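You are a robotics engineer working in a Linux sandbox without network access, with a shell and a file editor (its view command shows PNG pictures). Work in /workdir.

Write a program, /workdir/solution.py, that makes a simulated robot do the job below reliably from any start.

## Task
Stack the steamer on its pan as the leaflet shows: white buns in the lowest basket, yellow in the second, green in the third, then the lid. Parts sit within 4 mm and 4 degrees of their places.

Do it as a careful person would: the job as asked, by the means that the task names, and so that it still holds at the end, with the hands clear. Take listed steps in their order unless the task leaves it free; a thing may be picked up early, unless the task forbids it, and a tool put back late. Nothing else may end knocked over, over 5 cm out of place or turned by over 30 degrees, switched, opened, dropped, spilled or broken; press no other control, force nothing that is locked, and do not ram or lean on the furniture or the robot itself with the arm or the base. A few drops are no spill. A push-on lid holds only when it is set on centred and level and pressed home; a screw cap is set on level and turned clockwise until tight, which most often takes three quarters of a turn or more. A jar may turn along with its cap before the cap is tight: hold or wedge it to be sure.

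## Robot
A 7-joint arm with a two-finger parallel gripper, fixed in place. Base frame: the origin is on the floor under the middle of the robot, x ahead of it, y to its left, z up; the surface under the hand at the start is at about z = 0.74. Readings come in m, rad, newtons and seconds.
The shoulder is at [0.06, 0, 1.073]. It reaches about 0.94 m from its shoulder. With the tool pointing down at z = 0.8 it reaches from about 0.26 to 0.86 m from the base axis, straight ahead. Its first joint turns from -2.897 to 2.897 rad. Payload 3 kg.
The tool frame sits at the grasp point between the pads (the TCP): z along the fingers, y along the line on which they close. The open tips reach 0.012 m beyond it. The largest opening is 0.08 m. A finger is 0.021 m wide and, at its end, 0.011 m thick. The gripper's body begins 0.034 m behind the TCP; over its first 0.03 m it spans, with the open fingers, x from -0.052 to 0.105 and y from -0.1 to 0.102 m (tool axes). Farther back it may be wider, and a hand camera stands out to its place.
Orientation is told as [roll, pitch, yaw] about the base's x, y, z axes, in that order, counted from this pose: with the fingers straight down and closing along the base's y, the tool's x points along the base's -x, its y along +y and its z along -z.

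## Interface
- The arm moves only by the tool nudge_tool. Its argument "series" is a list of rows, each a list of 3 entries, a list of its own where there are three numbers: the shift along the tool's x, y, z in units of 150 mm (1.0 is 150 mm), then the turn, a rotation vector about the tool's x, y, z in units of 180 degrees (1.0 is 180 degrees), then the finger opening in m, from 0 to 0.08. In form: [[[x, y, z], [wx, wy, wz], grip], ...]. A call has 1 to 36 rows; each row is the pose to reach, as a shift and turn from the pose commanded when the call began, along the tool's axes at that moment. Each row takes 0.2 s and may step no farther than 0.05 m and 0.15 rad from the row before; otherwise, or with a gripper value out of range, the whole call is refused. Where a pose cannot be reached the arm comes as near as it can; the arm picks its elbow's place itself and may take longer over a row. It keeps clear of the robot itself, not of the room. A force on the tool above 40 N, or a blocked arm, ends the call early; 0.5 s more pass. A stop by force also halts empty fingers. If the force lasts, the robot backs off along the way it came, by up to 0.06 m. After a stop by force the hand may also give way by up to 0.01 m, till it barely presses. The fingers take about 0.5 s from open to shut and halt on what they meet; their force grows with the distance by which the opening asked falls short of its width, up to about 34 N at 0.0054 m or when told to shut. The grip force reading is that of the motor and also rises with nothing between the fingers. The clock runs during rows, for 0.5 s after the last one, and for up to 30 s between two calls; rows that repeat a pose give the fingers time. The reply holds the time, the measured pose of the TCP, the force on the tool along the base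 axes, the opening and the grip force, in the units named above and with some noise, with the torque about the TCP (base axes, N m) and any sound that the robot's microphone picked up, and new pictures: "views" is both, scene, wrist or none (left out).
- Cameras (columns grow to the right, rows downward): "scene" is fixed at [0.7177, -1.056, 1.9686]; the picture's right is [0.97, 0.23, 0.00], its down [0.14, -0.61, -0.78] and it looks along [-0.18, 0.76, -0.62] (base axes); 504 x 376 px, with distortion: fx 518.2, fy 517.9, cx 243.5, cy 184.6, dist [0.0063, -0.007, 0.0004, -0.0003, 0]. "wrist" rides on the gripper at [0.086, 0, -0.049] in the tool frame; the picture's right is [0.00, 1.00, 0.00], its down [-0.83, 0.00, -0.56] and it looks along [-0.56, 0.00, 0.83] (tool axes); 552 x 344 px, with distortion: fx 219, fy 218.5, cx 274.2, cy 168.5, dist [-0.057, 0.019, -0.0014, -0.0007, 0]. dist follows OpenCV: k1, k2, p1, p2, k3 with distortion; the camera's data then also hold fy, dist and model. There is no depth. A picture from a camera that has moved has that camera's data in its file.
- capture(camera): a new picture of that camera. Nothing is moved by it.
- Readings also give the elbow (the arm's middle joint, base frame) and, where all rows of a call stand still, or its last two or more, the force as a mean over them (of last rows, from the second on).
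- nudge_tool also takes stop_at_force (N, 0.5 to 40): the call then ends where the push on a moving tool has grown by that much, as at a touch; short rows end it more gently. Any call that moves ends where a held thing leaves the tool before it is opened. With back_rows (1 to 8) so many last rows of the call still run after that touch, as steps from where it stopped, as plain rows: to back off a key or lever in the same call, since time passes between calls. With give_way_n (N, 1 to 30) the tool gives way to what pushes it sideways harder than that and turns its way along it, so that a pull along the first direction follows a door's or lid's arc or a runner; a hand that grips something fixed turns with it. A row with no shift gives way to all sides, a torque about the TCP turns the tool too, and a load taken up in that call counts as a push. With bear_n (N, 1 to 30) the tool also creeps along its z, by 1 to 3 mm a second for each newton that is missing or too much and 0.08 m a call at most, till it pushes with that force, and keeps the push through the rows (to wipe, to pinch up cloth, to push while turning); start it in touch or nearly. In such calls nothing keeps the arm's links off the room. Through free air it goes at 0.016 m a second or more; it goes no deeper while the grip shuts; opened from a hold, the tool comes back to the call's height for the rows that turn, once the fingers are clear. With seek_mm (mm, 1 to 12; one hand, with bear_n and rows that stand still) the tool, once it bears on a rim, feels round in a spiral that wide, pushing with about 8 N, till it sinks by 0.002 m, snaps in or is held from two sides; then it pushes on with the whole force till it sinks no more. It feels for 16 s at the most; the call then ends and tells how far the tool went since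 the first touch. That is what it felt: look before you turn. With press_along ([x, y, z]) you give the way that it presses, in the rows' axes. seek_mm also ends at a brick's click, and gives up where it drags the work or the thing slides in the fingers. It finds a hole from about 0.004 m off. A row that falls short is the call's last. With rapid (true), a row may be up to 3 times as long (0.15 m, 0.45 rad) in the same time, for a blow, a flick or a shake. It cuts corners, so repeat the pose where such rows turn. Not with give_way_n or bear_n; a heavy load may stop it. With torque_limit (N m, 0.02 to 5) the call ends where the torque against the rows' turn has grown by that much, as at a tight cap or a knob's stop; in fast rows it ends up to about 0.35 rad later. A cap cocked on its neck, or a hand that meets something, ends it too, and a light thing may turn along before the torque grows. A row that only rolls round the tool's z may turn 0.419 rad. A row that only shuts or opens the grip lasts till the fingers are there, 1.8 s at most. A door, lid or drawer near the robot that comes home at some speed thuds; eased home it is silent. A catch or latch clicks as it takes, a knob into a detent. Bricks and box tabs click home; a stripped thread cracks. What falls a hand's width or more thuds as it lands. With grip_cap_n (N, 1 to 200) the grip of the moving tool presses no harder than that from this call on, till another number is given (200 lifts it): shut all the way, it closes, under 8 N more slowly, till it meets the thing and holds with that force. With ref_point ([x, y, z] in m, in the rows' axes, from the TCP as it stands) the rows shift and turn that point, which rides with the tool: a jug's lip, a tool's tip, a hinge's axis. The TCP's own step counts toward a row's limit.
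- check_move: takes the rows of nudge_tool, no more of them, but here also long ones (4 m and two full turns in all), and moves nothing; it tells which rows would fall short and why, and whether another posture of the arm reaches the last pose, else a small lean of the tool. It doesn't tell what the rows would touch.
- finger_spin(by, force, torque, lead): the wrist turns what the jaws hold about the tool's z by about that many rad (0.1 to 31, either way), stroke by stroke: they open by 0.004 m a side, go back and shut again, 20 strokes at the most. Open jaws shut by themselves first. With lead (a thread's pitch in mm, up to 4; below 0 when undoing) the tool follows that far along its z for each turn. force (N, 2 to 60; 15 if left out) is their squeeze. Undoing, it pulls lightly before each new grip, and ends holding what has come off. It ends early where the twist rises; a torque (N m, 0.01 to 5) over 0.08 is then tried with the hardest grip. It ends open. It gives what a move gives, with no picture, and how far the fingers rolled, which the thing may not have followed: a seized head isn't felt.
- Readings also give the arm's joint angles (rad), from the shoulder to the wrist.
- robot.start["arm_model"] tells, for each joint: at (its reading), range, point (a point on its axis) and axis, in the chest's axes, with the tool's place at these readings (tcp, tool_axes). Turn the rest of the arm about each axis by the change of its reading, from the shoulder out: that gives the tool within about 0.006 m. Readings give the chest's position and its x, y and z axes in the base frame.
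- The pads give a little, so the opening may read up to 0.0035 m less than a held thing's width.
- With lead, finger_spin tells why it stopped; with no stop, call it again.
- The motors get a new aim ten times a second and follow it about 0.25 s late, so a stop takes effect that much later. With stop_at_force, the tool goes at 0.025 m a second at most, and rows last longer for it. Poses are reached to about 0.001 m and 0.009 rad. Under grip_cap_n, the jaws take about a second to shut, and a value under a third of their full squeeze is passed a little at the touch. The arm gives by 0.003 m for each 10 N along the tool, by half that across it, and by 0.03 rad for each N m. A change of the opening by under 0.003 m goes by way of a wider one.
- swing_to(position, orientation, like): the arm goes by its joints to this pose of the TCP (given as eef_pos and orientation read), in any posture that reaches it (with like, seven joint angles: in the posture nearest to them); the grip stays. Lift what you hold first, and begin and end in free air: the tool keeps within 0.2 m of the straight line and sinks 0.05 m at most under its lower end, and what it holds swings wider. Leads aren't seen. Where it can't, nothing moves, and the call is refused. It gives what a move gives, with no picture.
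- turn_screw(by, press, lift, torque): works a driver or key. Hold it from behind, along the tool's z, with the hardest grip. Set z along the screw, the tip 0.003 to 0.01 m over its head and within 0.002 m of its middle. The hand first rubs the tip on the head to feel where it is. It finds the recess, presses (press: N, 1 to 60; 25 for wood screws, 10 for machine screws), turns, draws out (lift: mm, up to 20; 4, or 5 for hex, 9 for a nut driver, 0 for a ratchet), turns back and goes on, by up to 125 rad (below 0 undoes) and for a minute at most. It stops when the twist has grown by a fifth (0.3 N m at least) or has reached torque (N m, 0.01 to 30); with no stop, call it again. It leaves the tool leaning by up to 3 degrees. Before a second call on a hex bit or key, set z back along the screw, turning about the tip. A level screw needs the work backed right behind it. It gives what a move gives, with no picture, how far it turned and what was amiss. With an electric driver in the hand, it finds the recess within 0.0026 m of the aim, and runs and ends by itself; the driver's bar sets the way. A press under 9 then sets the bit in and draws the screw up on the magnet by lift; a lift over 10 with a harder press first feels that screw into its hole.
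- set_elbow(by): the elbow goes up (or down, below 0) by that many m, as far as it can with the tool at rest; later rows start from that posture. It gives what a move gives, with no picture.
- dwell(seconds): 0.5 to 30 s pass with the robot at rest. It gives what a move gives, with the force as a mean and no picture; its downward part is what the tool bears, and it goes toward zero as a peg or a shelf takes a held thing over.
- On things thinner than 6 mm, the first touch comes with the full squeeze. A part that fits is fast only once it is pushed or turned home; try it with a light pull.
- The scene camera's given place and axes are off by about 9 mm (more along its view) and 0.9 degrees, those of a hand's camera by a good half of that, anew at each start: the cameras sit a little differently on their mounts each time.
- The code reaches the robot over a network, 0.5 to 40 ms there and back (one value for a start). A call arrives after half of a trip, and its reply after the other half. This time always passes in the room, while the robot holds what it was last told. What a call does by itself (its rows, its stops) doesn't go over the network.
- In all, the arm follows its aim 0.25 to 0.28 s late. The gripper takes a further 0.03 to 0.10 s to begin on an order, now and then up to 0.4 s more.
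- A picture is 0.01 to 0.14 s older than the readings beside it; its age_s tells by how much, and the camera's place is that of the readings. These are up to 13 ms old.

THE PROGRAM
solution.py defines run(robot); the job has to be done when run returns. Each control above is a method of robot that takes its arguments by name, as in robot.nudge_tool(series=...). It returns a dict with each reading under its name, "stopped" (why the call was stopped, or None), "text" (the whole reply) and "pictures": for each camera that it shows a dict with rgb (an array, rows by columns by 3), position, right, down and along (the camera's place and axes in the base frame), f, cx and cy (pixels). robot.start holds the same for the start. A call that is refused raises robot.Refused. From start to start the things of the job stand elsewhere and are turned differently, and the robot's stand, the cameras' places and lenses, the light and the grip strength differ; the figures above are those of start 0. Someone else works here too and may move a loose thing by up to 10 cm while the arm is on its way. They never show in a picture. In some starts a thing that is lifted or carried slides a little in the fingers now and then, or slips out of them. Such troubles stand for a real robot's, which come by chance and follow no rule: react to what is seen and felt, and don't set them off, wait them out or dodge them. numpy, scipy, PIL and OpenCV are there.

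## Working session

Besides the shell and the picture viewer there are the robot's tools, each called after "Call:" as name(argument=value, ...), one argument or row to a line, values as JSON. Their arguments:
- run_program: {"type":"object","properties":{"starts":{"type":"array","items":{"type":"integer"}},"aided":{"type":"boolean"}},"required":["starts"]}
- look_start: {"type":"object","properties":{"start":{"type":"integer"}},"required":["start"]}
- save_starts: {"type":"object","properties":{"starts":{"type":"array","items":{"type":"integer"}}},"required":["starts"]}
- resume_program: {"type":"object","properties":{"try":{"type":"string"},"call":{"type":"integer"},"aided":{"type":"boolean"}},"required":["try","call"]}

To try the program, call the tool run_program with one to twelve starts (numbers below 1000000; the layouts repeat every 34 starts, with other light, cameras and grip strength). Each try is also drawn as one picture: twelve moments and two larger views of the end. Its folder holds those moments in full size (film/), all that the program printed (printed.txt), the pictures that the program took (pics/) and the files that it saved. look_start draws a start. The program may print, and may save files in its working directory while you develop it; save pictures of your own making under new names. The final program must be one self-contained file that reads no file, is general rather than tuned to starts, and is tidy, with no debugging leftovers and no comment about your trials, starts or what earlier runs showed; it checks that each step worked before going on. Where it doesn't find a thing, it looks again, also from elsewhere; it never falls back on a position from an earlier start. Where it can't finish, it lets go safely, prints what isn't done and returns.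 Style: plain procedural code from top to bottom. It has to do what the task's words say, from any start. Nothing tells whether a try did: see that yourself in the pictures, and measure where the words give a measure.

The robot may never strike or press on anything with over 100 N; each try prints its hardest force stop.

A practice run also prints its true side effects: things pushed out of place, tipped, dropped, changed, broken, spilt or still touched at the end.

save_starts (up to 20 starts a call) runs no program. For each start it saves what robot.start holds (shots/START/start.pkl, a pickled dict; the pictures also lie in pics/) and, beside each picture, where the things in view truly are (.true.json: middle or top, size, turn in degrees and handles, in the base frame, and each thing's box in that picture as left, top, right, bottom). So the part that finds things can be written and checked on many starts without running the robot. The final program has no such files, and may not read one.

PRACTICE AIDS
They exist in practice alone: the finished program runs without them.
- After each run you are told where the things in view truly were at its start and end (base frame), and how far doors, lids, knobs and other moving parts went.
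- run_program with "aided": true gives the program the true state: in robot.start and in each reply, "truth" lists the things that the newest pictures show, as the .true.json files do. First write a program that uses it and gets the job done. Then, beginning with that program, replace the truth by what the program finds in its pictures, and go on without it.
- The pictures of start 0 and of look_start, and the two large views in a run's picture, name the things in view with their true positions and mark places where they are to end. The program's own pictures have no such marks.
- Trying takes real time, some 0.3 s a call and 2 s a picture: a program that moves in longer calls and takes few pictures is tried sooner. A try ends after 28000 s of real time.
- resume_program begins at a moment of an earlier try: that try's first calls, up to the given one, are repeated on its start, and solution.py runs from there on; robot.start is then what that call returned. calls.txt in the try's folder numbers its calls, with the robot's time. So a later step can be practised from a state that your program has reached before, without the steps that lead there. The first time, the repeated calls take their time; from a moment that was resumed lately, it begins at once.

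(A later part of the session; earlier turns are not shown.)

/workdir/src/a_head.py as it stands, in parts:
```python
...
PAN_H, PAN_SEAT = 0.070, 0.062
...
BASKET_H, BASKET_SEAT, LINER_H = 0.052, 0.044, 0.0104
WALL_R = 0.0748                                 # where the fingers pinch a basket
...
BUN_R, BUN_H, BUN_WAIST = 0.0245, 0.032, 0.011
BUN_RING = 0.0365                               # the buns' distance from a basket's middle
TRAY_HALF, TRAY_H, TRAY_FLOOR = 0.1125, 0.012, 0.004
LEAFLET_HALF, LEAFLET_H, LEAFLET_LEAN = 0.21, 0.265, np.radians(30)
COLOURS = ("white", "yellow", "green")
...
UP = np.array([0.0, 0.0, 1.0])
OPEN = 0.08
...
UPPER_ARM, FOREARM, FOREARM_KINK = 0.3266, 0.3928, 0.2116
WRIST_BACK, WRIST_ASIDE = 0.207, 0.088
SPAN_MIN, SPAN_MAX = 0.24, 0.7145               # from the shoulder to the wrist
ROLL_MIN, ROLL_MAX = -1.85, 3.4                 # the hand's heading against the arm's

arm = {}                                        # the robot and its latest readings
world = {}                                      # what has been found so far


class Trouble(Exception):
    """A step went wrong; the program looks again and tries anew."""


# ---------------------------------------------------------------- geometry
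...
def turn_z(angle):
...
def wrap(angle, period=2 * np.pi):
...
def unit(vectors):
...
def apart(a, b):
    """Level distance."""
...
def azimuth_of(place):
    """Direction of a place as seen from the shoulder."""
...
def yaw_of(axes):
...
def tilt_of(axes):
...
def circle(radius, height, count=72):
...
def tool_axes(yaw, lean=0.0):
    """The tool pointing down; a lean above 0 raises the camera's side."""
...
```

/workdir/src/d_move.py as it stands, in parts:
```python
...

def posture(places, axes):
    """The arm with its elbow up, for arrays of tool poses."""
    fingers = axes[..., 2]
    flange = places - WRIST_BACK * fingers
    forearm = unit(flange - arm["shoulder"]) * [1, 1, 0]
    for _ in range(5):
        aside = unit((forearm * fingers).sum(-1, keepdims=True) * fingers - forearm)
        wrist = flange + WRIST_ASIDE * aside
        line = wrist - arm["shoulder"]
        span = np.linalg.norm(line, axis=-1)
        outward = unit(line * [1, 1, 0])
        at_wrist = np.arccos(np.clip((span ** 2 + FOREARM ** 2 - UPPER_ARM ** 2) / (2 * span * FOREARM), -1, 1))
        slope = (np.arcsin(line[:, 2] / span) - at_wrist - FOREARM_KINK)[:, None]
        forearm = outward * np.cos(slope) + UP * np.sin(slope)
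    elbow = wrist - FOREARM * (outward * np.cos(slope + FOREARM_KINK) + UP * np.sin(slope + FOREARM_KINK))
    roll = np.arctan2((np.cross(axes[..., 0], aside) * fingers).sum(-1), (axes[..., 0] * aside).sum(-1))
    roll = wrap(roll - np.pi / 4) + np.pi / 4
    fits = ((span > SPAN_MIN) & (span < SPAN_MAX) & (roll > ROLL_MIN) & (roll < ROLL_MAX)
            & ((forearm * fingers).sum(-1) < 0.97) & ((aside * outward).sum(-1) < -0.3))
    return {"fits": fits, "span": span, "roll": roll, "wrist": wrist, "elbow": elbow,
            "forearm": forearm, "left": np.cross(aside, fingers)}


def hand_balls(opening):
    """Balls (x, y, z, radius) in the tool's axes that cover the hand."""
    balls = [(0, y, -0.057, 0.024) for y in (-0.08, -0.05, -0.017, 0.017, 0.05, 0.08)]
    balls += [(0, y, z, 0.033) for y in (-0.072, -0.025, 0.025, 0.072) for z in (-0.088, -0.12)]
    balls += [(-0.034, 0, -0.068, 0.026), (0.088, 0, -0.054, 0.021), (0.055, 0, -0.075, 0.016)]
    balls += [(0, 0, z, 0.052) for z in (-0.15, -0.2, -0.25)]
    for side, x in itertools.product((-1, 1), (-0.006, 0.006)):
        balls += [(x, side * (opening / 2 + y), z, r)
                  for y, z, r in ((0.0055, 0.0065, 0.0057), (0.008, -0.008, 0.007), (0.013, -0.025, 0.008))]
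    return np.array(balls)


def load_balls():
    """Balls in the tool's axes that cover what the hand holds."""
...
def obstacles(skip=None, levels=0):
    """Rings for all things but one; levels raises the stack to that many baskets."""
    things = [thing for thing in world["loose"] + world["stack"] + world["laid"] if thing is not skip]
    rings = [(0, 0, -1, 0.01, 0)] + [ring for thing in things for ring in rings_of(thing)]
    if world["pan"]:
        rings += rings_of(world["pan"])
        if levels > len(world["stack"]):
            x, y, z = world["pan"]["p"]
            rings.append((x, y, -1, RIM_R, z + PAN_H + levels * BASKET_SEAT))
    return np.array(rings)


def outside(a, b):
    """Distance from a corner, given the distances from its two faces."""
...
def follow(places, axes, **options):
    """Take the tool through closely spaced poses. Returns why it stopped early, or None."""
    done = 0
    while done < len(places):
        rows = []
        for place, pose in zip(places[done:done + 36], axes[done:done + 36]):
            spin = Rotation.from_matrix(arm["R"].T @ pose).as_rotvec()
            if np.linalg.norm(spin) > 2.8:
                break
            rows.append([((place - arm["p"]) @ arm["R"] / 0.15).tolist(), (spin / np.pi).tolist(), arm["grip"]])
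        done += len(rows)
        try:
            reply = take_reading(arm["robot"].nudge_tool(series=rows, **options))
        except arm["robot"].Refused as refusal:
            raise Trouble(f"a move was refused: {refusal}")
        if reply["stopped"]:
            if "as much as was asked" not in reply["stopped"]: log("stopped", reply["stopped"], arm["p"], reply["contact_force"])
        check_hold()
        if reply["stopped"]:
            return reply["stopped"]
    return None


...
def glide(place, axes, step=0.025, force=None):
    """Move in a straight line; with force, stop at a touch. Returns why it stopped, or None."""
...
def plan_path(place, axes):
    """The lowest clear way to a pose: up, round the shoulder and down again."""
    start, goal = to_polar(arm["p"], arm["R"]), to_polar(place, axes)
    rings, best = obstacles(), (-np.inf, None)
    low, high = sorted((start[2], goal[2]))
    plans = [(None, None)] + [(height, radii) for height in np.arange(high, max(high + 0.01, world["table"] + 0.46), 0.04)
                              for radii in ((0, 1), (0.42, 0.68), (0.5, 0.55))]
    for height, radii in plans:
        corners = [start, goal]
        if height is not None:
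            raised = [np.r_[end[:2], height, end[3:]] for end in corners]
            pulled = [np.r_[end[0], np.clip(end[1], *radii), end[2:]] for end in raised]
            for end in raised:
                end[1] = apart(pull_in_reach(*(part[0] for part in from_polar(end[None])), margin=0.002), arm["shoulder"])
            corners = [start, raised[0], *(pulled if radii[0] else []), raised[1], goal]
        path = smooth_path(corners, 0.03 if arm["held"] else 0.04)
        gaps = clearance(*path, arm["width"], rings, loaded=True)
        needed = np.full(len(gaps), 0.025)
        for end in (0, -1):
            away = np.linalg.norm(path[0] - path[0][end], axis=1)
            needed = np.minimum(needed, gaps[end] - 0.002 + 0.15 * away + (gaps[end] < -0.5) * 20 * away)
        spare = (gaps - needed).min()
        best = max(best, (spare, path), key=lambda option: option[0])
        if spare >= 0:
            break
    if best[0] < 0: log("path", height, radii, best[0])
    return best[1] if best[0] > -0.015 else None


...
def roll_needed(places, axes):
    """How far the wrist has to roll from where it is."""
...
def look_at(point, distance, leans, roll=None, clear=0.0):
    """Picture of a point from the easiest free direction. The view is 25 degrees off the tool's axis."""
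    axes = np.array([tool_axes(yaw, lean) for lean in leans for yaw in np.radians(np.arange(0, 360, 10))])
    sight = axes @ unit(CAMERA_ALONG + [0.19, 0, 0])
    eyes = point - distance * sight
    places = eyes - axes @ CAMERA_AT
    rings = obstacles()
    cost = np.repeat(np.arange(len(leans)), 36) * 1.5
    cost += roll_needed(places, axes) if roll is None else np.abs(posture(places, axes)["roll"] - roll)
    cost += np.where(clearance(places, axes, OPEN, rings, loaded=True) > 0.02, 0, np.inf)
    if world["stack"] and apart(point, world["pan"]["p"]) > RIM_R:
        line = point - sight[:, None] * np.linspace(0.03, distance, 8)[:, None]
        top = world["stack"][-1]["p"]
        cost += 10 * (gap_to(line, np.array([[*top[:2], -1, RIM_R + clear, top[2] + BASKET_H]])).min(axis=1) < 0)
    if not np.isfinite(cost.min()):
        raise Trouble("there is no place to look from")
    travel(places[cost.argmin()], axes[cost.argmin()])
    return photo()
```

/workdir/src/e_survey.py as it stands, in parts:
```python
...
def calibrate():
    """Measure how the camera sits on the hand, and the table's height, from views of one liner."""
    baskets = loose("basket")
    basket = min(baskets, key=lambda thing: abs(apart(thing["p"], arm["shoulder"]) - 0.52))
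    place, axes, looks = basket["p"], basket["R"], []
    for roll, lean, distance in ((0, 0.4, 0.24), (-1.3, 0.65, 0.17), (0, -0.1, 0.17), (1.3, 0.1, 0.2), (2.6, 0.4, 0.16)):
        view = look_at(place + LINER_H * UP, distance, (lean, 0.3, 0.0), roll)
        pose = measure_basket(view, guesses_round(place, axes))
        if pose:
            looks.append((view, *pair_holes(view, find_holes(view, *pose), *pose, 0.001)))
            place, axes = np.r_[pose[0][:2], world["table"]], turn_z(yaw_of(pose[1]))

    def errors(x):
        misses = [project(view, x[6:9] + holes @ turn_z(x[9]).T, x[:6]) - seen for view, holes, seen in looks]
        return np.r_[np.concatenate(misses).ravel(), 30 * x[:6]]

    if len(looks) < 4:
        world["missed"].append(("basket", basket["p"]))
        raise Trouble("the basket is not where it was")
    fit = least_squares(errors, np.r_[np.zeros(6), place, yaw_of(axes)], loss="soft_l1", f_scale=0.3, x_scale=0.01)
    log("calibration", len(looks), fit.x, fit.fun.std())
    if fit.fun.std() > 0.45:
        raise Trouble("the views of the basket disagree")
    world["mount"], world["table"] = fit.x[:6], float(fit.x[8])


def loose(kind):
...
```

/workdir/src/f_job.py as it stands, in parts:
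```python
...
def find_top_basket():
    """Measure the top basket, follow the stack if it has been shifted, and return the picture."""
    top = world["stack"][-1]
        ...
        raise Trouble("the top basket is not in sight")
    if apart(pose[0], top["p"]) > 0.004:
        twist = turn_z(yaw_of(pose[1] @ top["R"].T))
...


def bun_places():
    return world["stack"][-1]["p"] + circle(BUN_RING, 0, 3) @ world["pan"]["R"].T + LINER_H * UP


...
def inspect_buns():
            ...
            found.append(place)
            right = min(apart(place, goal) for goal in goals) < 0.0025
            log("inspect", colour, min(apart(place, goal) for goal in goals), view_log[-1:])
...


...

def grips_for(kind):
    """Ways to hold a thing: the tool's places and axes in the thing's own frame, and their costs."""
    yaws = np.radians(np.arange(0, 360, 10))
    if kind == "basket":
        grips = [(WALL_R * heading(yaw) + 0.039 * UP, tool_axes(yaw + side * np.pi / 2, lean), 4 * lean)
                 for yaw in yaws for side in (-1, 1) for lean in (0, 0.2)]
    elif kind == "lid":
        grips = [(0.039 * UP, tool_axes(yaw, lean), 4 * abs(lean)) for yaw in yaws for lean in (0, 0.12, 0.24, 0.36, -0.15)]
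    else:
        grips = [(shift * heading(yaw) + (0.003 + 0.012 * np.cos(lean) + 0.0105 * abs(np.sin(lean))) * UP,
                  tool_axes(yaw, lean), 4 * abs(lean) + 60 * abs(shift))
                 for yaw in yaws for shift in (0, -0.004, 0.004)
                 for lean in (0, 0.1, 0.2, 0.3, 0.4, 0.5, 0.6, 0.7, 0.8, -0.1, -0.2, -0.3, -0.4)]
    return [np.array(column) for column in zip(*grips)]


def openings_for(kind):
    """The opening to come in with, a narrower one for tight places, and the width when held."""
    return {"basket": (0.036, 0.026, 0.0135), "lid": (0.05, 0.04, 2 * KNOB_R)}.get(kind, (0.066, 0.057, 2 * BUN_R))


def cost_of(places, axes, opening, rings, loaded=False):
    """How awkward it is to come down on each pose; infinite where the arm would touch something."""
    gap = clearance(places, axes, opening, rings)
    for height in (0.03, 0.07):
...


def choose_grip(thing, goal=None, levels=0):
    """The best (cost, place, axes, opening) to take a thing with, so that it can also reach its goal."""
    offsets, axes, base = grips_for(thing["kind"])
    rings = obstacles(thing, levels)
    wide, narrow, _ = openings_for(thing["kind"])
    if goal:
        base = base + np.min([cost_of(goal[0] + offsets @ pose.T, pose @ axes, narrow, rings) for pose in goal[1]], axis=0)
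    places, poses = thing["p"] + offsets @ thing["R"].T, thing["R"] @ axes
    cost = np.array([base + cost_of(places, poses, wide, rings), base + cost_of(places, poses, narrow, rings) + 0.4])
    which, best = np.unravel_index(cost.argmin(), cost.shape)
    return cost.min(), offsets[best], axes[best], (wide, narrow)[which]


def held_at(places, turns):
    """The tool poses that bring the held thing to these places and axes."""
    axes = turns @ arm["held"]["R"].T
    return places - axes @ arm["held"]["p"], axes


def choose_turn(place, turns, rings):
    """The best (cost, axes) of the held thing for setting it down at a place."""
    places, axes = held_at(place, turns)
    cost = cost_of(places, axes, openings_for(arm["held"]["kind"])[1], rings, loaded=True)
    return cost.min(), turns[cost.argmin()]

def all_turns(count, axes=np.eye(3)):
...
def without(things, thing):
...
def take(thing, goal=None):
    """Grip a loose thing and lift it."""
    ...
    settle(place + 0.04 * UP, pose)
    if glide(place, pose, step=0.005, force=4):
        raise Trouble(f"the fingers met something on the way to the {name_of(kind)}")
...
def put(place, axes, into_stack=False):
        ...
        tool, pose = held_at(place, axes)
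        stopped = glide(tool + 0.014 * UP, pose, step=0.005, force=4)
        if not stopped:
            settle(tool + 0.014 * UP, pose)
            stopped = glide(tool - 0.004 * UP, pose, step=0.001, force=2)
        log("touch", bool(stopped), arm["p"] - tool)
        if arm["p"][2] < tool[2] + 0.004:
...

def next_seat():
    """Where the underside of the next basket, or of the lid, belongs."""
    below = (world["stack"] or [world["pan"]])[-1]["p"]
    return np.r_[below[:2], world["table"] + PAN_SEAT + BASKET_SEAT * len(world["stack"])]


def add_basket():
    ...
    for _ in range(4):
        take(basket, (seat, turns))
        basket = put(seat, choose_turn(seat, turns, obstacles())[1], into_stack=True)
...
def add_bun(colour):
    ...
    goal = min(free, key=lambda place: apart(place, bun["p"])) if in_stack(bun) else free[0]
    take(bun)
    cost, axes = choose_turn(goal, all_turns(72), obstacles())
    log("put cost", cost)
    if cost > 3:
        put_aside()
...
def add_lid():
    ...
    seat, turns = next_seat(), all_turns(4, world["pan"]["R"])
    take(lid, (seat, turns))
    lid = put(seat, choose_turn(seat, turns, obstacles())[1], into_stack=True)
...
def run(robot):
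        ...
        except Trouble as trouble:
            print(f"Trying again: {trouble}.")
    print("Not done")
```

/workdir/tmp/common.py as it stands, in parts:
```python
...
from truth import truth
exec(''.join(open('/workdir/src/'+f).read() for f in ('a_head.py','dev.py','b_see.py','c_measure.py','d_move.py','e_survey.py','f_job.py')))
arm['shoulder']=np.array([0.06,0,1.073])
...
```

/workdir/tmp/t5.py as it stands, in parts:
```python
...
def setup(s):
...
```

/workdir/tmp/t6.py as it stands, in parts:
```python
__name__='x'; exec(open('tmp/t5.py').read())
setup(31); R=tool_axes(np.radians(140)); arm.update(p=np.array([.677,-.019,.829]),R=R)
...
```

```bash
cd /workdir; cat > tmp/ed.py <<'E'
def sub(f,a,b):
    f='/workdir/src/'+f; s=open(f).read(); assert s.count(a)==1,(f,a,s.count(a)); open(f,'w').write(s.replace(a,b))
def redef(f,name,new):
    """replace a top-level function"""
    import re
    f='/workdir/src/'+f; s=open(f).read(); a=s.index(f'def {name}(')
    m=re.search(r'\n\n\n(?=\S)|\n\n(?=# ---)|\Z',s[a:]); b=a+m.start()
    tail=s[b:] if s[b:] else '\n'
    if not new.strip(): tail=tail.lstrip('\n')
    open(f,'w').write(s[:a]+new.strip('\n')+tail)
E
cat > src/dev.py <<'E'
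import time, pickle
np.set_printoptions(precision=4, suppress=True, linewidth=200)
MAX_ATTEMPTS = 6
view_log = []
_file = open("log.txt", "a")
def log(*a):
    print(f"[{arm.get('t', 0):.0f}]", *[round(float(x), 4) if isinstance(x, (float, np.floating)) else x for x in a], file=_file, flush=True)
def dump(name):
    pickle.dump(({k: v for k, v in arm.items() if k != "robot"}, world), open(f"{name}.pkl", "wb"))
def log_world(groups):
    log("pan", world["pan"]["p"], *[(k, world[k] and (world[k]["p"][:2], round(np.degrees(yaw_of(world[k]["R"]))), round(world[k]["score"], 2))) for k in ("tray", "leaflet")])
    log("loose", *[f"{g['kind']}({g['p'][0]:.3f},{g['p'][1]:.3f}){g.get('score', 9):.2f}" for g in world["loose"]])
    log("others", *[f"{g['kind']}({g['p'][0]:.3f},{g['p'][1]:.3f}){g['score']:.2f}" for g in groups if g["score"] > 0.25 and not any(g is t for t in world["loose"])])
E
python3 - <<'E'
exec(open('tmp/ed.py').read())
sub('a_head.py','SPAN_MIN, SPAN_MAX = 0.24, 0.7145','SPAN_MIN, SPAN_MAX = 0.225, 0.7145')
f='d_move.py'
redef(f,'posture','''
def posture(places, axes):
    """The arm with its elbow up, for arrays of tool poses."""
    fingers = axes[..., 2]
    flange = places - WRIST_BACK * fingers
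    guide = unit((flange - arm["shoulder"]) * [1, 1, 0])
    for _ in range(5):
        aside = unit((guide * fingers).sum(-1, keepdims=True) * fingers - guide)
        wrist = flange + WRIST_ASIDE * aside
        line = wrist - arm["shoulder"]
        span = np.linalg.norm(line, axis=-1)
        outward = unit(line * [1, 1, 0])
        at_wrist = np.arccos(np.clip((span ** 2 + FOREARM ** 2 - UPPER_ARM ** 2) / (2 * span * FOREARM), -1, 1))
        slope = (np.arcsin(line[:, 2] / span) - at_wrist - FOREARM_KINK)[:, None]
        guide = unit(outward * np.maximum(np.cos(slope), 0.25) + UP * np.sin(slope))
    roll = np.arctan2((np.cross(axes[..., 0], aside) * fingers).sum(-1), (axes[..., 0] * aside).sum(-1))
    roll = wrap(roll - np.pi / 4) + np.pi / 4
    reaches = (span > SPAN_MIN) & (span < SPAN_MAX)
    bent = ((guide * fingers).sum(-1) < 0.98) & ((aside * outward).sum(-1) < -0.3)
    return {"reaches": reaches, "fits": reaches & bent & (roll > ROLL_MIN) & (roll < ROLL_MAX),
            "span": span, "roll": roll, "wrist": wrist, "left": np.cross(aside, fingers),
            "forearm": outward * np.cos(slope) + UP * np.sin(slope),
            "elbow": wrist - FOREARM * (outward * np.cos(slope + FOREARM_KINK) + UP * np.sin(slope + FOREARM_KINK))}
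''')
redef(f,'hand_balls','''
def finger_points(openings):
    """Points on the tips and outer faces of the fingers at each opening, in the tool's axes."""
    profile = [(0, 0.012), (0.006, 0.012), (0.012, 0.012)]
    profile += [(min(0.0159 - 0.375 * z, 0.0245), z) for z in (0.003, -0.005, -0.01, -0.014, -0.018, -0.022, -0.028)]
    return np.array([(x, side * (opening / 2 + y), z) for opening in openings for side in (-1, 1)
                     for x in (-0.0105, 0, 0.0105) for y, z in profile])
''')
sub('a_head.py','''ROLL_MIN, ROLL_MAX = -1.85, 3.4                 # the hand's heading against the arm's
''','''ROLL_MIN, ROLL_MAX = -1.85, 3.4                 # the hand's heading against the arm's
HAND_BALLS = np.array(                          # (x, y, z, radius) in the tool's axes
    [(0, y, -0.057, 0.024) for y in (-0.08, -0.05, -0.017, 0.017, 0.05, 0.08)]
    + [(0, y, z, 0.033) for y in (-0.072, -0.025, 0.025, 0.072) for z in (-0.088, -0.12)]
    + [(-0.034, 0, -0.068, 0.026), (0.088, 0, -0.054, 0.021), (0.055, 0, -0.075, 0.016)]
    + [(0, 0, z, 0.052) for z in (-0.15, -0.2, -0.25)])
FOREARM_BALLS = np.array(                       # (to the left, along the forearm, radius) from the wrist
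    [(-0.012, 0, 0.062), (0.035, 0, 0.062), (0.075, 0, 0.068), (0.08, -0.06, 0.054),
     (0.075, -0.12, 0.056), (0.04, -0.18, 0.066), (0, -0.24, 0.072), (0, -0.3, 0.072)])
''')
redef(f,'gap_to','''
def gap_to(points, rings, within=0.12):
    """Distance of points from the rings, the tray's rim and the leaflet; far rings are left out."""
    flat = points.reshape(-1, 3)
    low, high = flat.min(axis=0), flat.max(axis=0)
    off = np.linalg.norm(rings[:, :2] - np.clip(rings[:, :2], low[:2], high[:2]), axis=1)
    rings = rings[(off < rings[:, 3] + within) & (low[2] < rings[:, 4] + within)]
    radius = np.hypot(points[..., 0, None] - rings[:, 0], points[..., 1, None] - rings[:, 1])
    gap = outside(np.maximum(rings[:, 2] - radius, radius - rings[:, 3]), points[..., 2, None] - rings[:, 4])
    gap = gap.min(axis=-1, initial=within)
    if world["tray"]:
        local = (points - world["tray"]["p"]) @ world["tray"]["R"]
        from_rim = np.abs(np.abs(local[..., :2]).max(-1) - TRAY_HALF + 0.004) - 0.006
        gap = np.minimum(gap, outside(from_rim, local[..., 2] - TRAY_H))
    if world["leaflet"]:
        x, y, z = np.moveaxis((points - world["leaflet"]["p"]) @ world["leaflet"]["R"], -1, 0)
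        in_front = outside(z * np.sin(LEAFLET_LEAN) - x * np.cos(LEAFLET_LEAN), z - LEAFLET_H)
        gap = np.minimum(gap, outside(in_front, np.abs(y) - LEAFLET_HALF) - 0.004)
    return gap
''')
redef(f,'clearance','''
def clearance(places, axes, openings, rings, loaded=False):
    """The least gap round the fingers, hand and forearm at each pose; -1 where it is out of reach."""
    limbs = posture(places, axes)
    balls = np.r_[HAND_BALLS, load_balls()] if loaded else HAND_BALLS
    hand = places[:, None] + balls[:, :3] @ axes.transpose(0, 2, 1)
    fingers = places[:, None] + finger_points(openings) @ axes.transpose(0, 2, 1)
    forearm = (limbs["wrist"][:, None] + FOREARM_BALLS[:, :1] * limbs["left"][:, None]
               + FOREARM_BALLS[:, 1:2] * limbs["forearm"][:, None])
    gaps = np.c_[gap_to(fingers, rings, within=0.03),
                 gap_to(hand, rings, within=0.085) - balls[:, 3],
                 hand[:, :len(HAND_BALLS), 2] - HAND_BALLS[:, 3] - world["table"] - TRAY_FLOOR,
                 gap_to(forearm, rings) - FOREARM_BALLS[:, 2]]
    return np.where(limbs["reaches"], gaps.min(axis=1), -1)
''')
sub(f,'clearance(*path, arm["width"], rings','clearance(*path, [arm["width"]], rings')
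sub(f,'''np.where(clearance(places, axes, OPEN, rings, loaded=True) > 0.02, 0, np.inf)''','''np.where(limbs["fits"] & (clearance(places, axes, [OPEN], rings, loaded=True) > 0.02), 0, np.inf)''')
sub(f,'''    rings = obstacles()
    cost = np.repeat(np.arange(len(leans)), 36) * 1.5
    cost += roll_needed(places, axes) if roll is None else np.abs(posture(places, axes)["roll"] - roll)''','''    rings, limbs = obstacles(), posture(places, axes)
    cost = np.repeat(np.arange(len(leans)), 36) * 1.5 + 15 * np.maximum(0.33 - limbs["span"], 0)
    cost += roll_needed(places, axes) if roll is None else np.abs(limbs["roll"] - roll)''')
sub(f,'''            if "as much as was asked" not in reply["stopped"]: log("stopped", reply["stopped"], arm["p"], reply["contact_force"])''','''            log("stopped", reply["stopped"][11:50], len(rows), arm["p"], reply["contact_force"], options)''')
sub(f,'rings = [(0, 0, -1, 0.01, 0)] + [ring','rings = [ring')
sub(f,'    return np.array(rings)','    return np.array(rings).reshape(-1, 5)')
redef(f,'settle','''
def creep(place, axes, step, force):
    """A guarded move; a second, slow try tells a touch from a jolt. True if something is in the way."""
    return bool(glide(place, axes, step, force) and glide(place, axes, 0.001, force))


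def settle(place, axes):
    """Correct the last millimetre."""
    for _ in range(3):
        twist = Rotation.from_matrix(axes @ arm["R"].T).magnitude()
        if (np.linalg.norm(place - arm["p"]) < 0.0007 and twist < 0.009) or glide(place, axes, 0.005, force=4):
            return
''')
f='f_job.py'
redef(f,'grips_for','''
def grips_for(kind):
    """Ways to hold a thing, each from 36 sides: the tool's places and axes in its frame, and costs."""
    if kind == "basket":
        grips = [([0, side * WALL_R, 0.039], lean, 4 * lean) for side in (-1, 1) for lean in (0, 0.2)]
    elif kind == "lid":
        grips = [([0, 0, 0.039], lean, 4 * abs(lean)) for lean in (0, 0.12, 0.24, 0.36, -0.15)]
    else:
        grips = [([shift, 0, above + 0.012 * np.cos(lean) + 0.0105 * abs(np.sin(lean))], lean, 4 * abs(lean) + extra)
                 for shift in (-0.004, 0.004) for above, extra in ((0.0055, 0), (0.0095, 0.7))
                 for lean in (0, 0.1, 0.2, 0.3, 0.4, 0.5, 0.6, 0.7, 0.8, -0.1, -0.2, -0.3, -0.4)]
    turns = all_turns(36)
    return (np.concatenate([turns @ offset for offset, _, _ in grips]),
            np.concatenate([turns @ tool_axes(0, lean) for _, lean, _ in grips]),
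            np.repeat([cost for _, _, cost in grips], 36))
''')
sub(f,'(0.066, 0.057, 2 * BUN_R)','(0.066, 0.056, 2 * BUN_R)')
redef(f,'cost_of','''
def cost_of(places, axes, openings, rings, loaded=False):
    """How awkward it is to come down on each pose; infinite where the arm would touch something."""
    limbs = posture(places, axes)
    gap = np.where(limbs["fits"], 0.015, -1)
    for height in (0, 0.03, 0.07):
        clear = gap > 0
        if clear.any():
            gaps = clearance(places[clear] + height * UP, axes[clear], openings, rings, loaded and height > 0)
            gap[clear] = np.minimum(gap[clear], gaps)
    strain = 0.1 * np.abs(limbs["roll"] - 0.8) + 0.15 * roll_needed(places, axes) + 10 * np.maximum(0.29 - limbs["span"], 0)
    return np.where(gap > 0.0003, 0.007 / (np.abs(gap) + 0.001) + strain, np.inf)
''')
redef(f,'choose_grip','''
def choose_grip(thing, goal=None, levels=0):
    """The best (cost, place, axes, opening) to take a thing with, so that it can also reach its goal.

    A goal is a place, axes, and the number of turns at which the thing looks the same.
    """
    offsets, axes, base = grips_for(thing["kind"])
    rings = obstacles(thing, levels)
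    wide, narrow, width = openings_for(thing["kind"])
    if goal:
        place, pose, count = goal
        putting = cost_of(place + offsets @ pose.T, pose @ axes, [narrow], rings).reshape(-1, count, 36 // count)
        base = base + np.tile(np.minimum(putting.min(axis=1), 8), count).ravel()
    places, poses = thing["p"] + offsets @ thing["R"].T, thing["R"] @ axes
    cost = np.array([base + cost_of(places, poses, [wide, width], rings),
                     base + cost_of(places, poses, [narrow], rings) + 0.4])
    which, best = np.unravel_index(cost.argmin(), cost.shape)
    return cost.min(), offsets[best], axes[best], (wide, narrow)[which]
''')
sub(f,'cost_of(places, axes, openings_for(arm["held"]["kind"])[1], rings','cost_of(places, axes, openings_for(arm["held"]["kind"])[1:2], rings')
sub(f,'''    if glide(place, pose, step=0.005, force=4):''','''    if creep(place, pose, step=0.005, force=4):''')
sub(f,'''        stopped = glide(tool + 0.014 * UP, pose, step=0.005, force=4)
        if not stopped:
            settle(tool + 0.014 * UP, pose)
            stopped = glide(tool - 0.004 * UP, pose, step=0.001, force=2)
        log("touch", bool(stopped), arm["p"] - tool)''','''        for height, step in ((0.013, 0.005), (0.003, 0.002)):
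            if creep(tool + height * UP, pose, step, force=3):
                break
            settle(tool + height * UP, pose)
        else:
            glide(tool - 0.004 * UP, pose, step=0.001, force=2)
        log("touch", arm["p"] - tool)''')
redef(f,'next_seat','''
def next_seat():
    """Where the underside of the next basket, or of the lid, belongs."""
    return np.r_[stack_middle()[:2], world["table"] + PAN_SEAT + BASKET_SEAT * len(world["stack"])]
''')
redef(f,'bun_places','''
def stack_middle():
    """Halfway between the pan's axis and the top basket's, at that basket's height."""
    top = (world["stack"] or [world["pan"]])[-1]["p"]
    return np.r_[(top[:2] + world["pan"]["p"][:2]) / 2, top[2]]


def bun_places():
    return stack_middle() + circle(BUN_RING, LINER_H, 3) @ world["pan"]["R"].T
''')
sub(f,'if apart(pose[0], top["p"]) > 0.004:','if apart(pose[0], top["p"]) > 0.0015:')
sub(f,'for goal in goals) < 0.0025','for goal in goals) < 0.0022')
sub(f,'take(basket, (seat, turns))','take(basket, (seat, turns[0], 2))')
sub(f,'take(lid, (seat, turns))','take(lid, (seat, turns[0], 4))')
sub(f,'''    take(bun)
    cost, axes''','''    take(bun, (goal, np.eye(3), 36))
    cost, axes''')
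sub(f,'if cost > 3:','if cost > 5:')
sub(f,'''            print(f"Trying again: {trouble}.")''','''            print(f"Trying again: {trouble}.")
            log("TROUBLE", trouble); dump(f"trouble{attempt}")''')
sub('e_survey.py','''        view = look_at(place + LINER_H * UP, distance, (lean, 0.3, 0.0), roll)''','''        view = look_at(place + LINER_H * UP, distance, (lean, 0.3, 0.0), roll)''')
E
sed -i 's/^_file = open("log.txt", "a")/_file = open("log.txt", "a") if "OFFLINE" not in globals() else sys.stdout/' src/dev.py; sed -i '1i OFFLINE=1' tmp/common.py
cat > tmp/t7.py <<'E'
__name__='x'; exec(open('tmp/t5.py').read())
log=lambda *a:None
rng=np.random.default_rng(0)
for s in map(int,sys.argv[1:]):
    setup(s); pan=world['pan']; az=azimuth_of(pan['p']); t0=time.time()
    if not world['leaflet']: world['leaflet']={'p':pan['p']+0.345*pan['R'][:,0],'R':pan['R']}
    arm.update(p=pan['p']+.3*UP,R=tool_axes(az),held=None,width=.08); out=[]
    def hold(t,off,ax):
        arm['held']={'kind':t['kind'],'p':-off@ax,'R':ax.T,'width':.02}; world['loose']=without(world['loose'],t)
    for level,c in enumerate(COLOURS+('lid',)):
        if level:
          for b in [t for t in world['loose'] if t['kind'] in COLOURS]:
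            a,n=choose_grip(b,levels=COLOURS.index(b['kind'])+1)[0],choose_grip(b)[0]
            if a>n+1.5: out.append(f'SH{b["kind"][0]}{a:.1f}/{n:.1f}')
        seat=next_seat(); k='basket' if level<3 else 'lid'
        b=min(loose(k),key=lambda t:apart(t['p'],pan['p'])); turns=all_turns(2,pan['R']@turn_z(np.pi/2)) if level<3 else all_turns(4,pan['R'])
        cost,off,ax,op=choose_grip(b,(seat,turns[0],len(turns))); hold(b,off,ax); pc,R=choose_turn(seat,turns,obstacles()); arm['held']=None
        out.append(f'| {k[0].upper()}{cost:.1f}/{pc:.1f}'+(f'L{np.degrees(tilt_of(-ax)):.0f}' if tilt_of(-ax)>.01 else ''))
        if level==3: break
        world['stack'].append({'kind':'basket','p':seat,'R':R})
        for goal in bun_places():
            if not [t for t in world['loose'] if t['kind']==c]: continue
            b=min(loose(c),key=lambda t:apart(t['p'],pan['p']))
            cost,off,ax,op=choose_grip(b,(goal,np.eye(3),36)); hold(b,off,ax); pc,R=choose_turn(goal,all_turns(72),obstacles()); arm['held']=None
            out.append(f'{cost:.1f}/{pc:.1f}'+(f'L{np.degrees(tilt_of(-ax)):.0f}' if tilt_of(-ax)>.01 else '')+('n' if op<.06 else '')+('h' if off[2]-.012*np.cos(tilt_of(-ax))-.0105*np.sin(tilt_of(-ax))>.007 else ''))
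            world['laid'].append({'kind':c,'p':goal,'R':R})
    print(s,*out,f'{time.time()-t0:.0f}s',flush=True)
E
(python3 tmp/t7.py $(seq 0 2 33) > tmp/o1 2>&1 &  python3 tmp/t7.py $(seq 1 2 33) > tmp/o2 2>&1; wait); sort -n tmp/o1 tmp/o2
```

```text
          ~~~~~^^^
    b=min(loose(k),key=lambda t:apart(t['p'],pan['p'])); turns=all_turns(2,pan['R']@turn_z(np.pi/2)) if level<3 else all_turns(4,pan['R'])
  File "/workdir/tmp/t7.py", line 16, in <module>
  File "<string>", line 1006, in loose
0 | B1.1/0.6 3.8/2.1L6 3.2/1.7L11 3.0/1.5L11 | B1.2/0.5 3.5/2.1h 5.0/1.9L6h 3.5/1.5L11 | B1.2/0.7 3.2/2.1L6 3.2/1.8L11 3.0/1.5L11 | L1.0/0.5 13s
Traceback (most recent call last):
x.Trouble: no basket is in sight
1 | B1.1/0.5 3.9/1.7L23 3.4/1.4L11 4.1/1.2L23 | B1.1/0.5 3.9/1.8L23 3.4/1.4L11 3.8/1.3L17 | B1.2/0.5 4.0/1.8L23 3.4/1.4L11 3.5/1.5L11 | L1.5/0.5L7 13s
2 | B1.1/0.6 3.0/1.8L6 2.8/1.5L11 2.9/2.0L6 | B1.1/0.5 2.7/1.8L6 2.8/1.5L11 3.3/1.5L11 | B1.1/0.5 3.0/1.8L6 2.8/1.9L6 2.9/1.5L11 | L1.5/0.5L7 11s
3 | B1.2/0.5 4.1/1.7h 3.6/1.3L17 3.7/1.2L17 | B1.2/0.5 3.9/1.4L6h 3.6/1.3L17 3.4/1.2L17 | B1.1/0.5 4.0/1.8L17 3.5/1.3L17 3.8/1.2L17 | L1.5/0.5L7 15s
4 | B1.1/0.5 5.3/1.6L6nh 2.9/1.6L11 5.6/2.0L6nh SHg6.0/4.2 | B1.1/0.5 4.1/2.0L6n 3.1/1.6L11 3.5/1.7L11 SHg5.4/3.8 | B1.0/0.5 3.2/2.7 2.9/1.6L11 7.3/1.9L40h | L1.6/0.5L7 10s
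5 | B1.1/0.5 4.1/1.7h 3.4/1.4L11 5.2/1.1L17h | B1.1/0.5 3.9/1.4L6h 3.4/1.3L17 3.4/1.4L11 | B1.1/0.5 5.6/1.4L6h 3.4/1.3L17 3.4/1.4L11 | L1.5/0.5L7 14s
6 | B1.1/0.5 4.8/1.5L6h 4.7/1.9L6h 2.8/1.5L11 | B1.2/0.5 2.7/1.8L6 2.8/1.5L11 3.5/1.2L17 | B1.1/0.6 2.8/2.3 3.4/2.2L6 4.1/1.2L23 | L1.5/0.5L7 12s
7 | B1.1/0.6 3.5/2.2L11 3.4/1.7L11 3.1/1.4L11 | B1.2/0.7 3.5/1.8L17 3.6/1.7L11 3.1/1.4L11 | B1.1/0.5 3.5/1.8L11 3.4/1.7L11 3.2/1.4L11 | L1.5/0.5L7 13s
8 | B1.1/0.5 2.8/1.6L6 2.7/1.7L6 2.7/1.7L6 | B1.1/0.5 2.5/1.6L6 2.7/1.7L6 3.0/2.0L6 | B1.2/0.5 2.5/1.6L6 2.7/1.7L6 2.7/1.8L6 | L1.6/0.5L7 12s
9 | B1.1/0.5 4.3/1.4L6h 3.5/1.4L11 3.4/1.4L11 SHg9.1/4.9 | B1.1/0.5 3.9/1.4L6h 3.4/1.3L17 3.7/1.3L17 SHg9.1/4.8 | B1.1/0.5 3.9/1.4L6h 3.4/1.3L17 10.6/1.2L29nh | L1.6/0.5L7 11s
10 | B1.1/0.5 4.0/2.0h 3.4/1.7L11 4.8/1.1L17h | B1.2/0.6 5.3/1.6L6h 3.4/1.7L11 3.2/1.4L11 | B1.1/0.6 3.5/1.8L11 3.5/1.7L11 3.1/1.4L11 | L1.1/0.5 12s
11 | B1.1/0.5 3.0/1.8L6 2.8/1.5L11 3.1/1.5L11 | B1.1/0.5 2.7/1.8L6 2.8/1.9L6 5.5/1.3L34h | B1.1/0.5 2.7/1.8L6 2.8/1.5L11 3.4/1.5L11 | L1.9/0.5L7 9s
12 | B1.1/0.5 3.4/2.0L6 3.2/1.6L11 3.1/1.6L11 | B1.1/0.5 6.1/2.1h 3.4/1.3L17 3.1/1.6L11 | B1.1/0.5 3.3/2.0L6 5.2/1.2L17h 3.4/1.7L11 | L1.5/0.5L7 12s
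13 | B1.1/0.5 3.8/1.9h 3.3/1.6L11 3.1/1.4L11 | B1.2/0.5 3.7/1.9L11 3.4/1.6L11 3.1/1.4L11 | B1.1/0.6 3.6/1.8L6 3.4/1.6L11 3.1/1.4L11 | L1.5/0.5L7 9s
15 | B1.3/0.6 3.7/1.9h 3.2/1.4L11 3.2/1.5L11 | B1.1/0.5 3.7/1.8L6 3.2/1.5L11 3.7/1.3L17 | B1.1/0.5 3.6/1.8L6 4.8/1.2L17h 3.3/1.6L11 | L1.5/0.5L7 14s
17 | B1.1/0.5 3.1/2.0L6 5.0/1.3L17h 3.3/1.6L11 | B1.1/0.5 3.0/2.0L6 2.9/1.6L11 2.9/1.6L11 | B1.2/0.5 3.9/2.0L6 2.9/1.6L11 3.4/2.4L6 | L1.5/0.5L7 12s
19 | B1.4/0.6 3.5/2.1h 3.0/1.6L11 3.1/1.6L11 | B1.1/0.5 3.2/2.0L6 3.0/1.6L11 3.1/1.7L11 | B1.1/0.5 3.2/2.0L6 3.1/1.6L11 3.4/1.7L11 | L1.5/0.5L7 9s
21 | B1.1/0.5 5.7/1.6L29 3.6/1.3L17 3.4/1.3L11 | B1.1/0.5 5.1/1.4L6h 3.5/1.4L17 3.3/1.3L11 | B1.1/0.5 3.8/1.7L17 3.6/1.4L17 3.3/1.3L11 | L1.2/0.5 11s
23 | B1.1/0.5 2.7/2.1 2.7/1.7L6 3.2/1.4L11 | B1.2/0.6 2.5/1.6L6 2.7/1.7L6 2.7/1.8L6 | B1.1/0.6 2.7/1.6L6 2.7/1.4L11 2.7/1.8L6 | L1.6/0.5L7 12s
25 | B1.2/0.5 2.9/1.8L6 4.4/1.2L17h 4.5/1.5L11n | B1.1/0.5 2.7/1.8L6 3.1/1.9L6 2.8/1.5L11 | B1.2/0.5 2.7/1.8L6 2.9/1.5L11 3.2/1.5L11 | L1.1/0.5 12s
27 | B1.1/0.5 2.5/1.6L6 2.6/1.7L6 2.9/1.7L6 | B1.1/0.5 2.6/1.6L6 2.7/1.7L6 3.9/1.2L23 | B1.2/0.5 6.6/2.8L29 2.7/1.7L6 3.0/1.8L6 | L1.5/0.5L7 11s
29 | B1.1/0.5 4.1/1.8h 3.5/1.4L17 3.3/1.3L11 | B1.2/0.7 3.8/1.8L11 3.5/1.4L17 3.3/1.3L11 | B1.3/0.7 3.8/1.6L17 3.5/1.4L17 3.3/1.3L11 | L1.5/0.5L7 12s
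31 | B1.1/0.5 3.8/2.0L17 3.4/1.4L11 4.1/1.2L23 | B1.1/0.5 3.9/1.6L23 3.8/1.2L17 7.9/1.7L40h | B1.1/0.6 4.0/1.8L23 3.6/1.4L11 3.6/1.3L17 | L1.7/0.5L7 10s
33 | B1.1/0.5 4.9/1.7L6h 3.5/1.7L11 3.0/2.0L6 | B1.2/0.6 3.2/2.1L6 3.1/1.8L11 3.2/2.7 | B1.1/0.6 3.2/2.1L6 3.1/1.8L11 3.6/1.3L17 | L1.5/0.5L7 12s
```

```bash
cd /workdir && ls && cat mk.sh && wc -l src/*.py
```

```text
lib0.py
mk.sh
pics
runs
shots
solution.py
src
start0
tmp
#!/bin/bash
cd /workdir; cat src/a_head.py src/dev.py src/b_see.py src/c_measure.py src/d_move.py src/e_survey.py src/f_job.py "$@" > solution.py; python3 -c "import ast;ast.parse(open('solution.py').read())"
  111 src/a_head.py
  216 src/b_see.py
  233 src/c_measure.py
  296 src/d_move.py
   13 src/dev.py
  148 src/e_survey.py
  433 src/f_job.py
 1450 total
```

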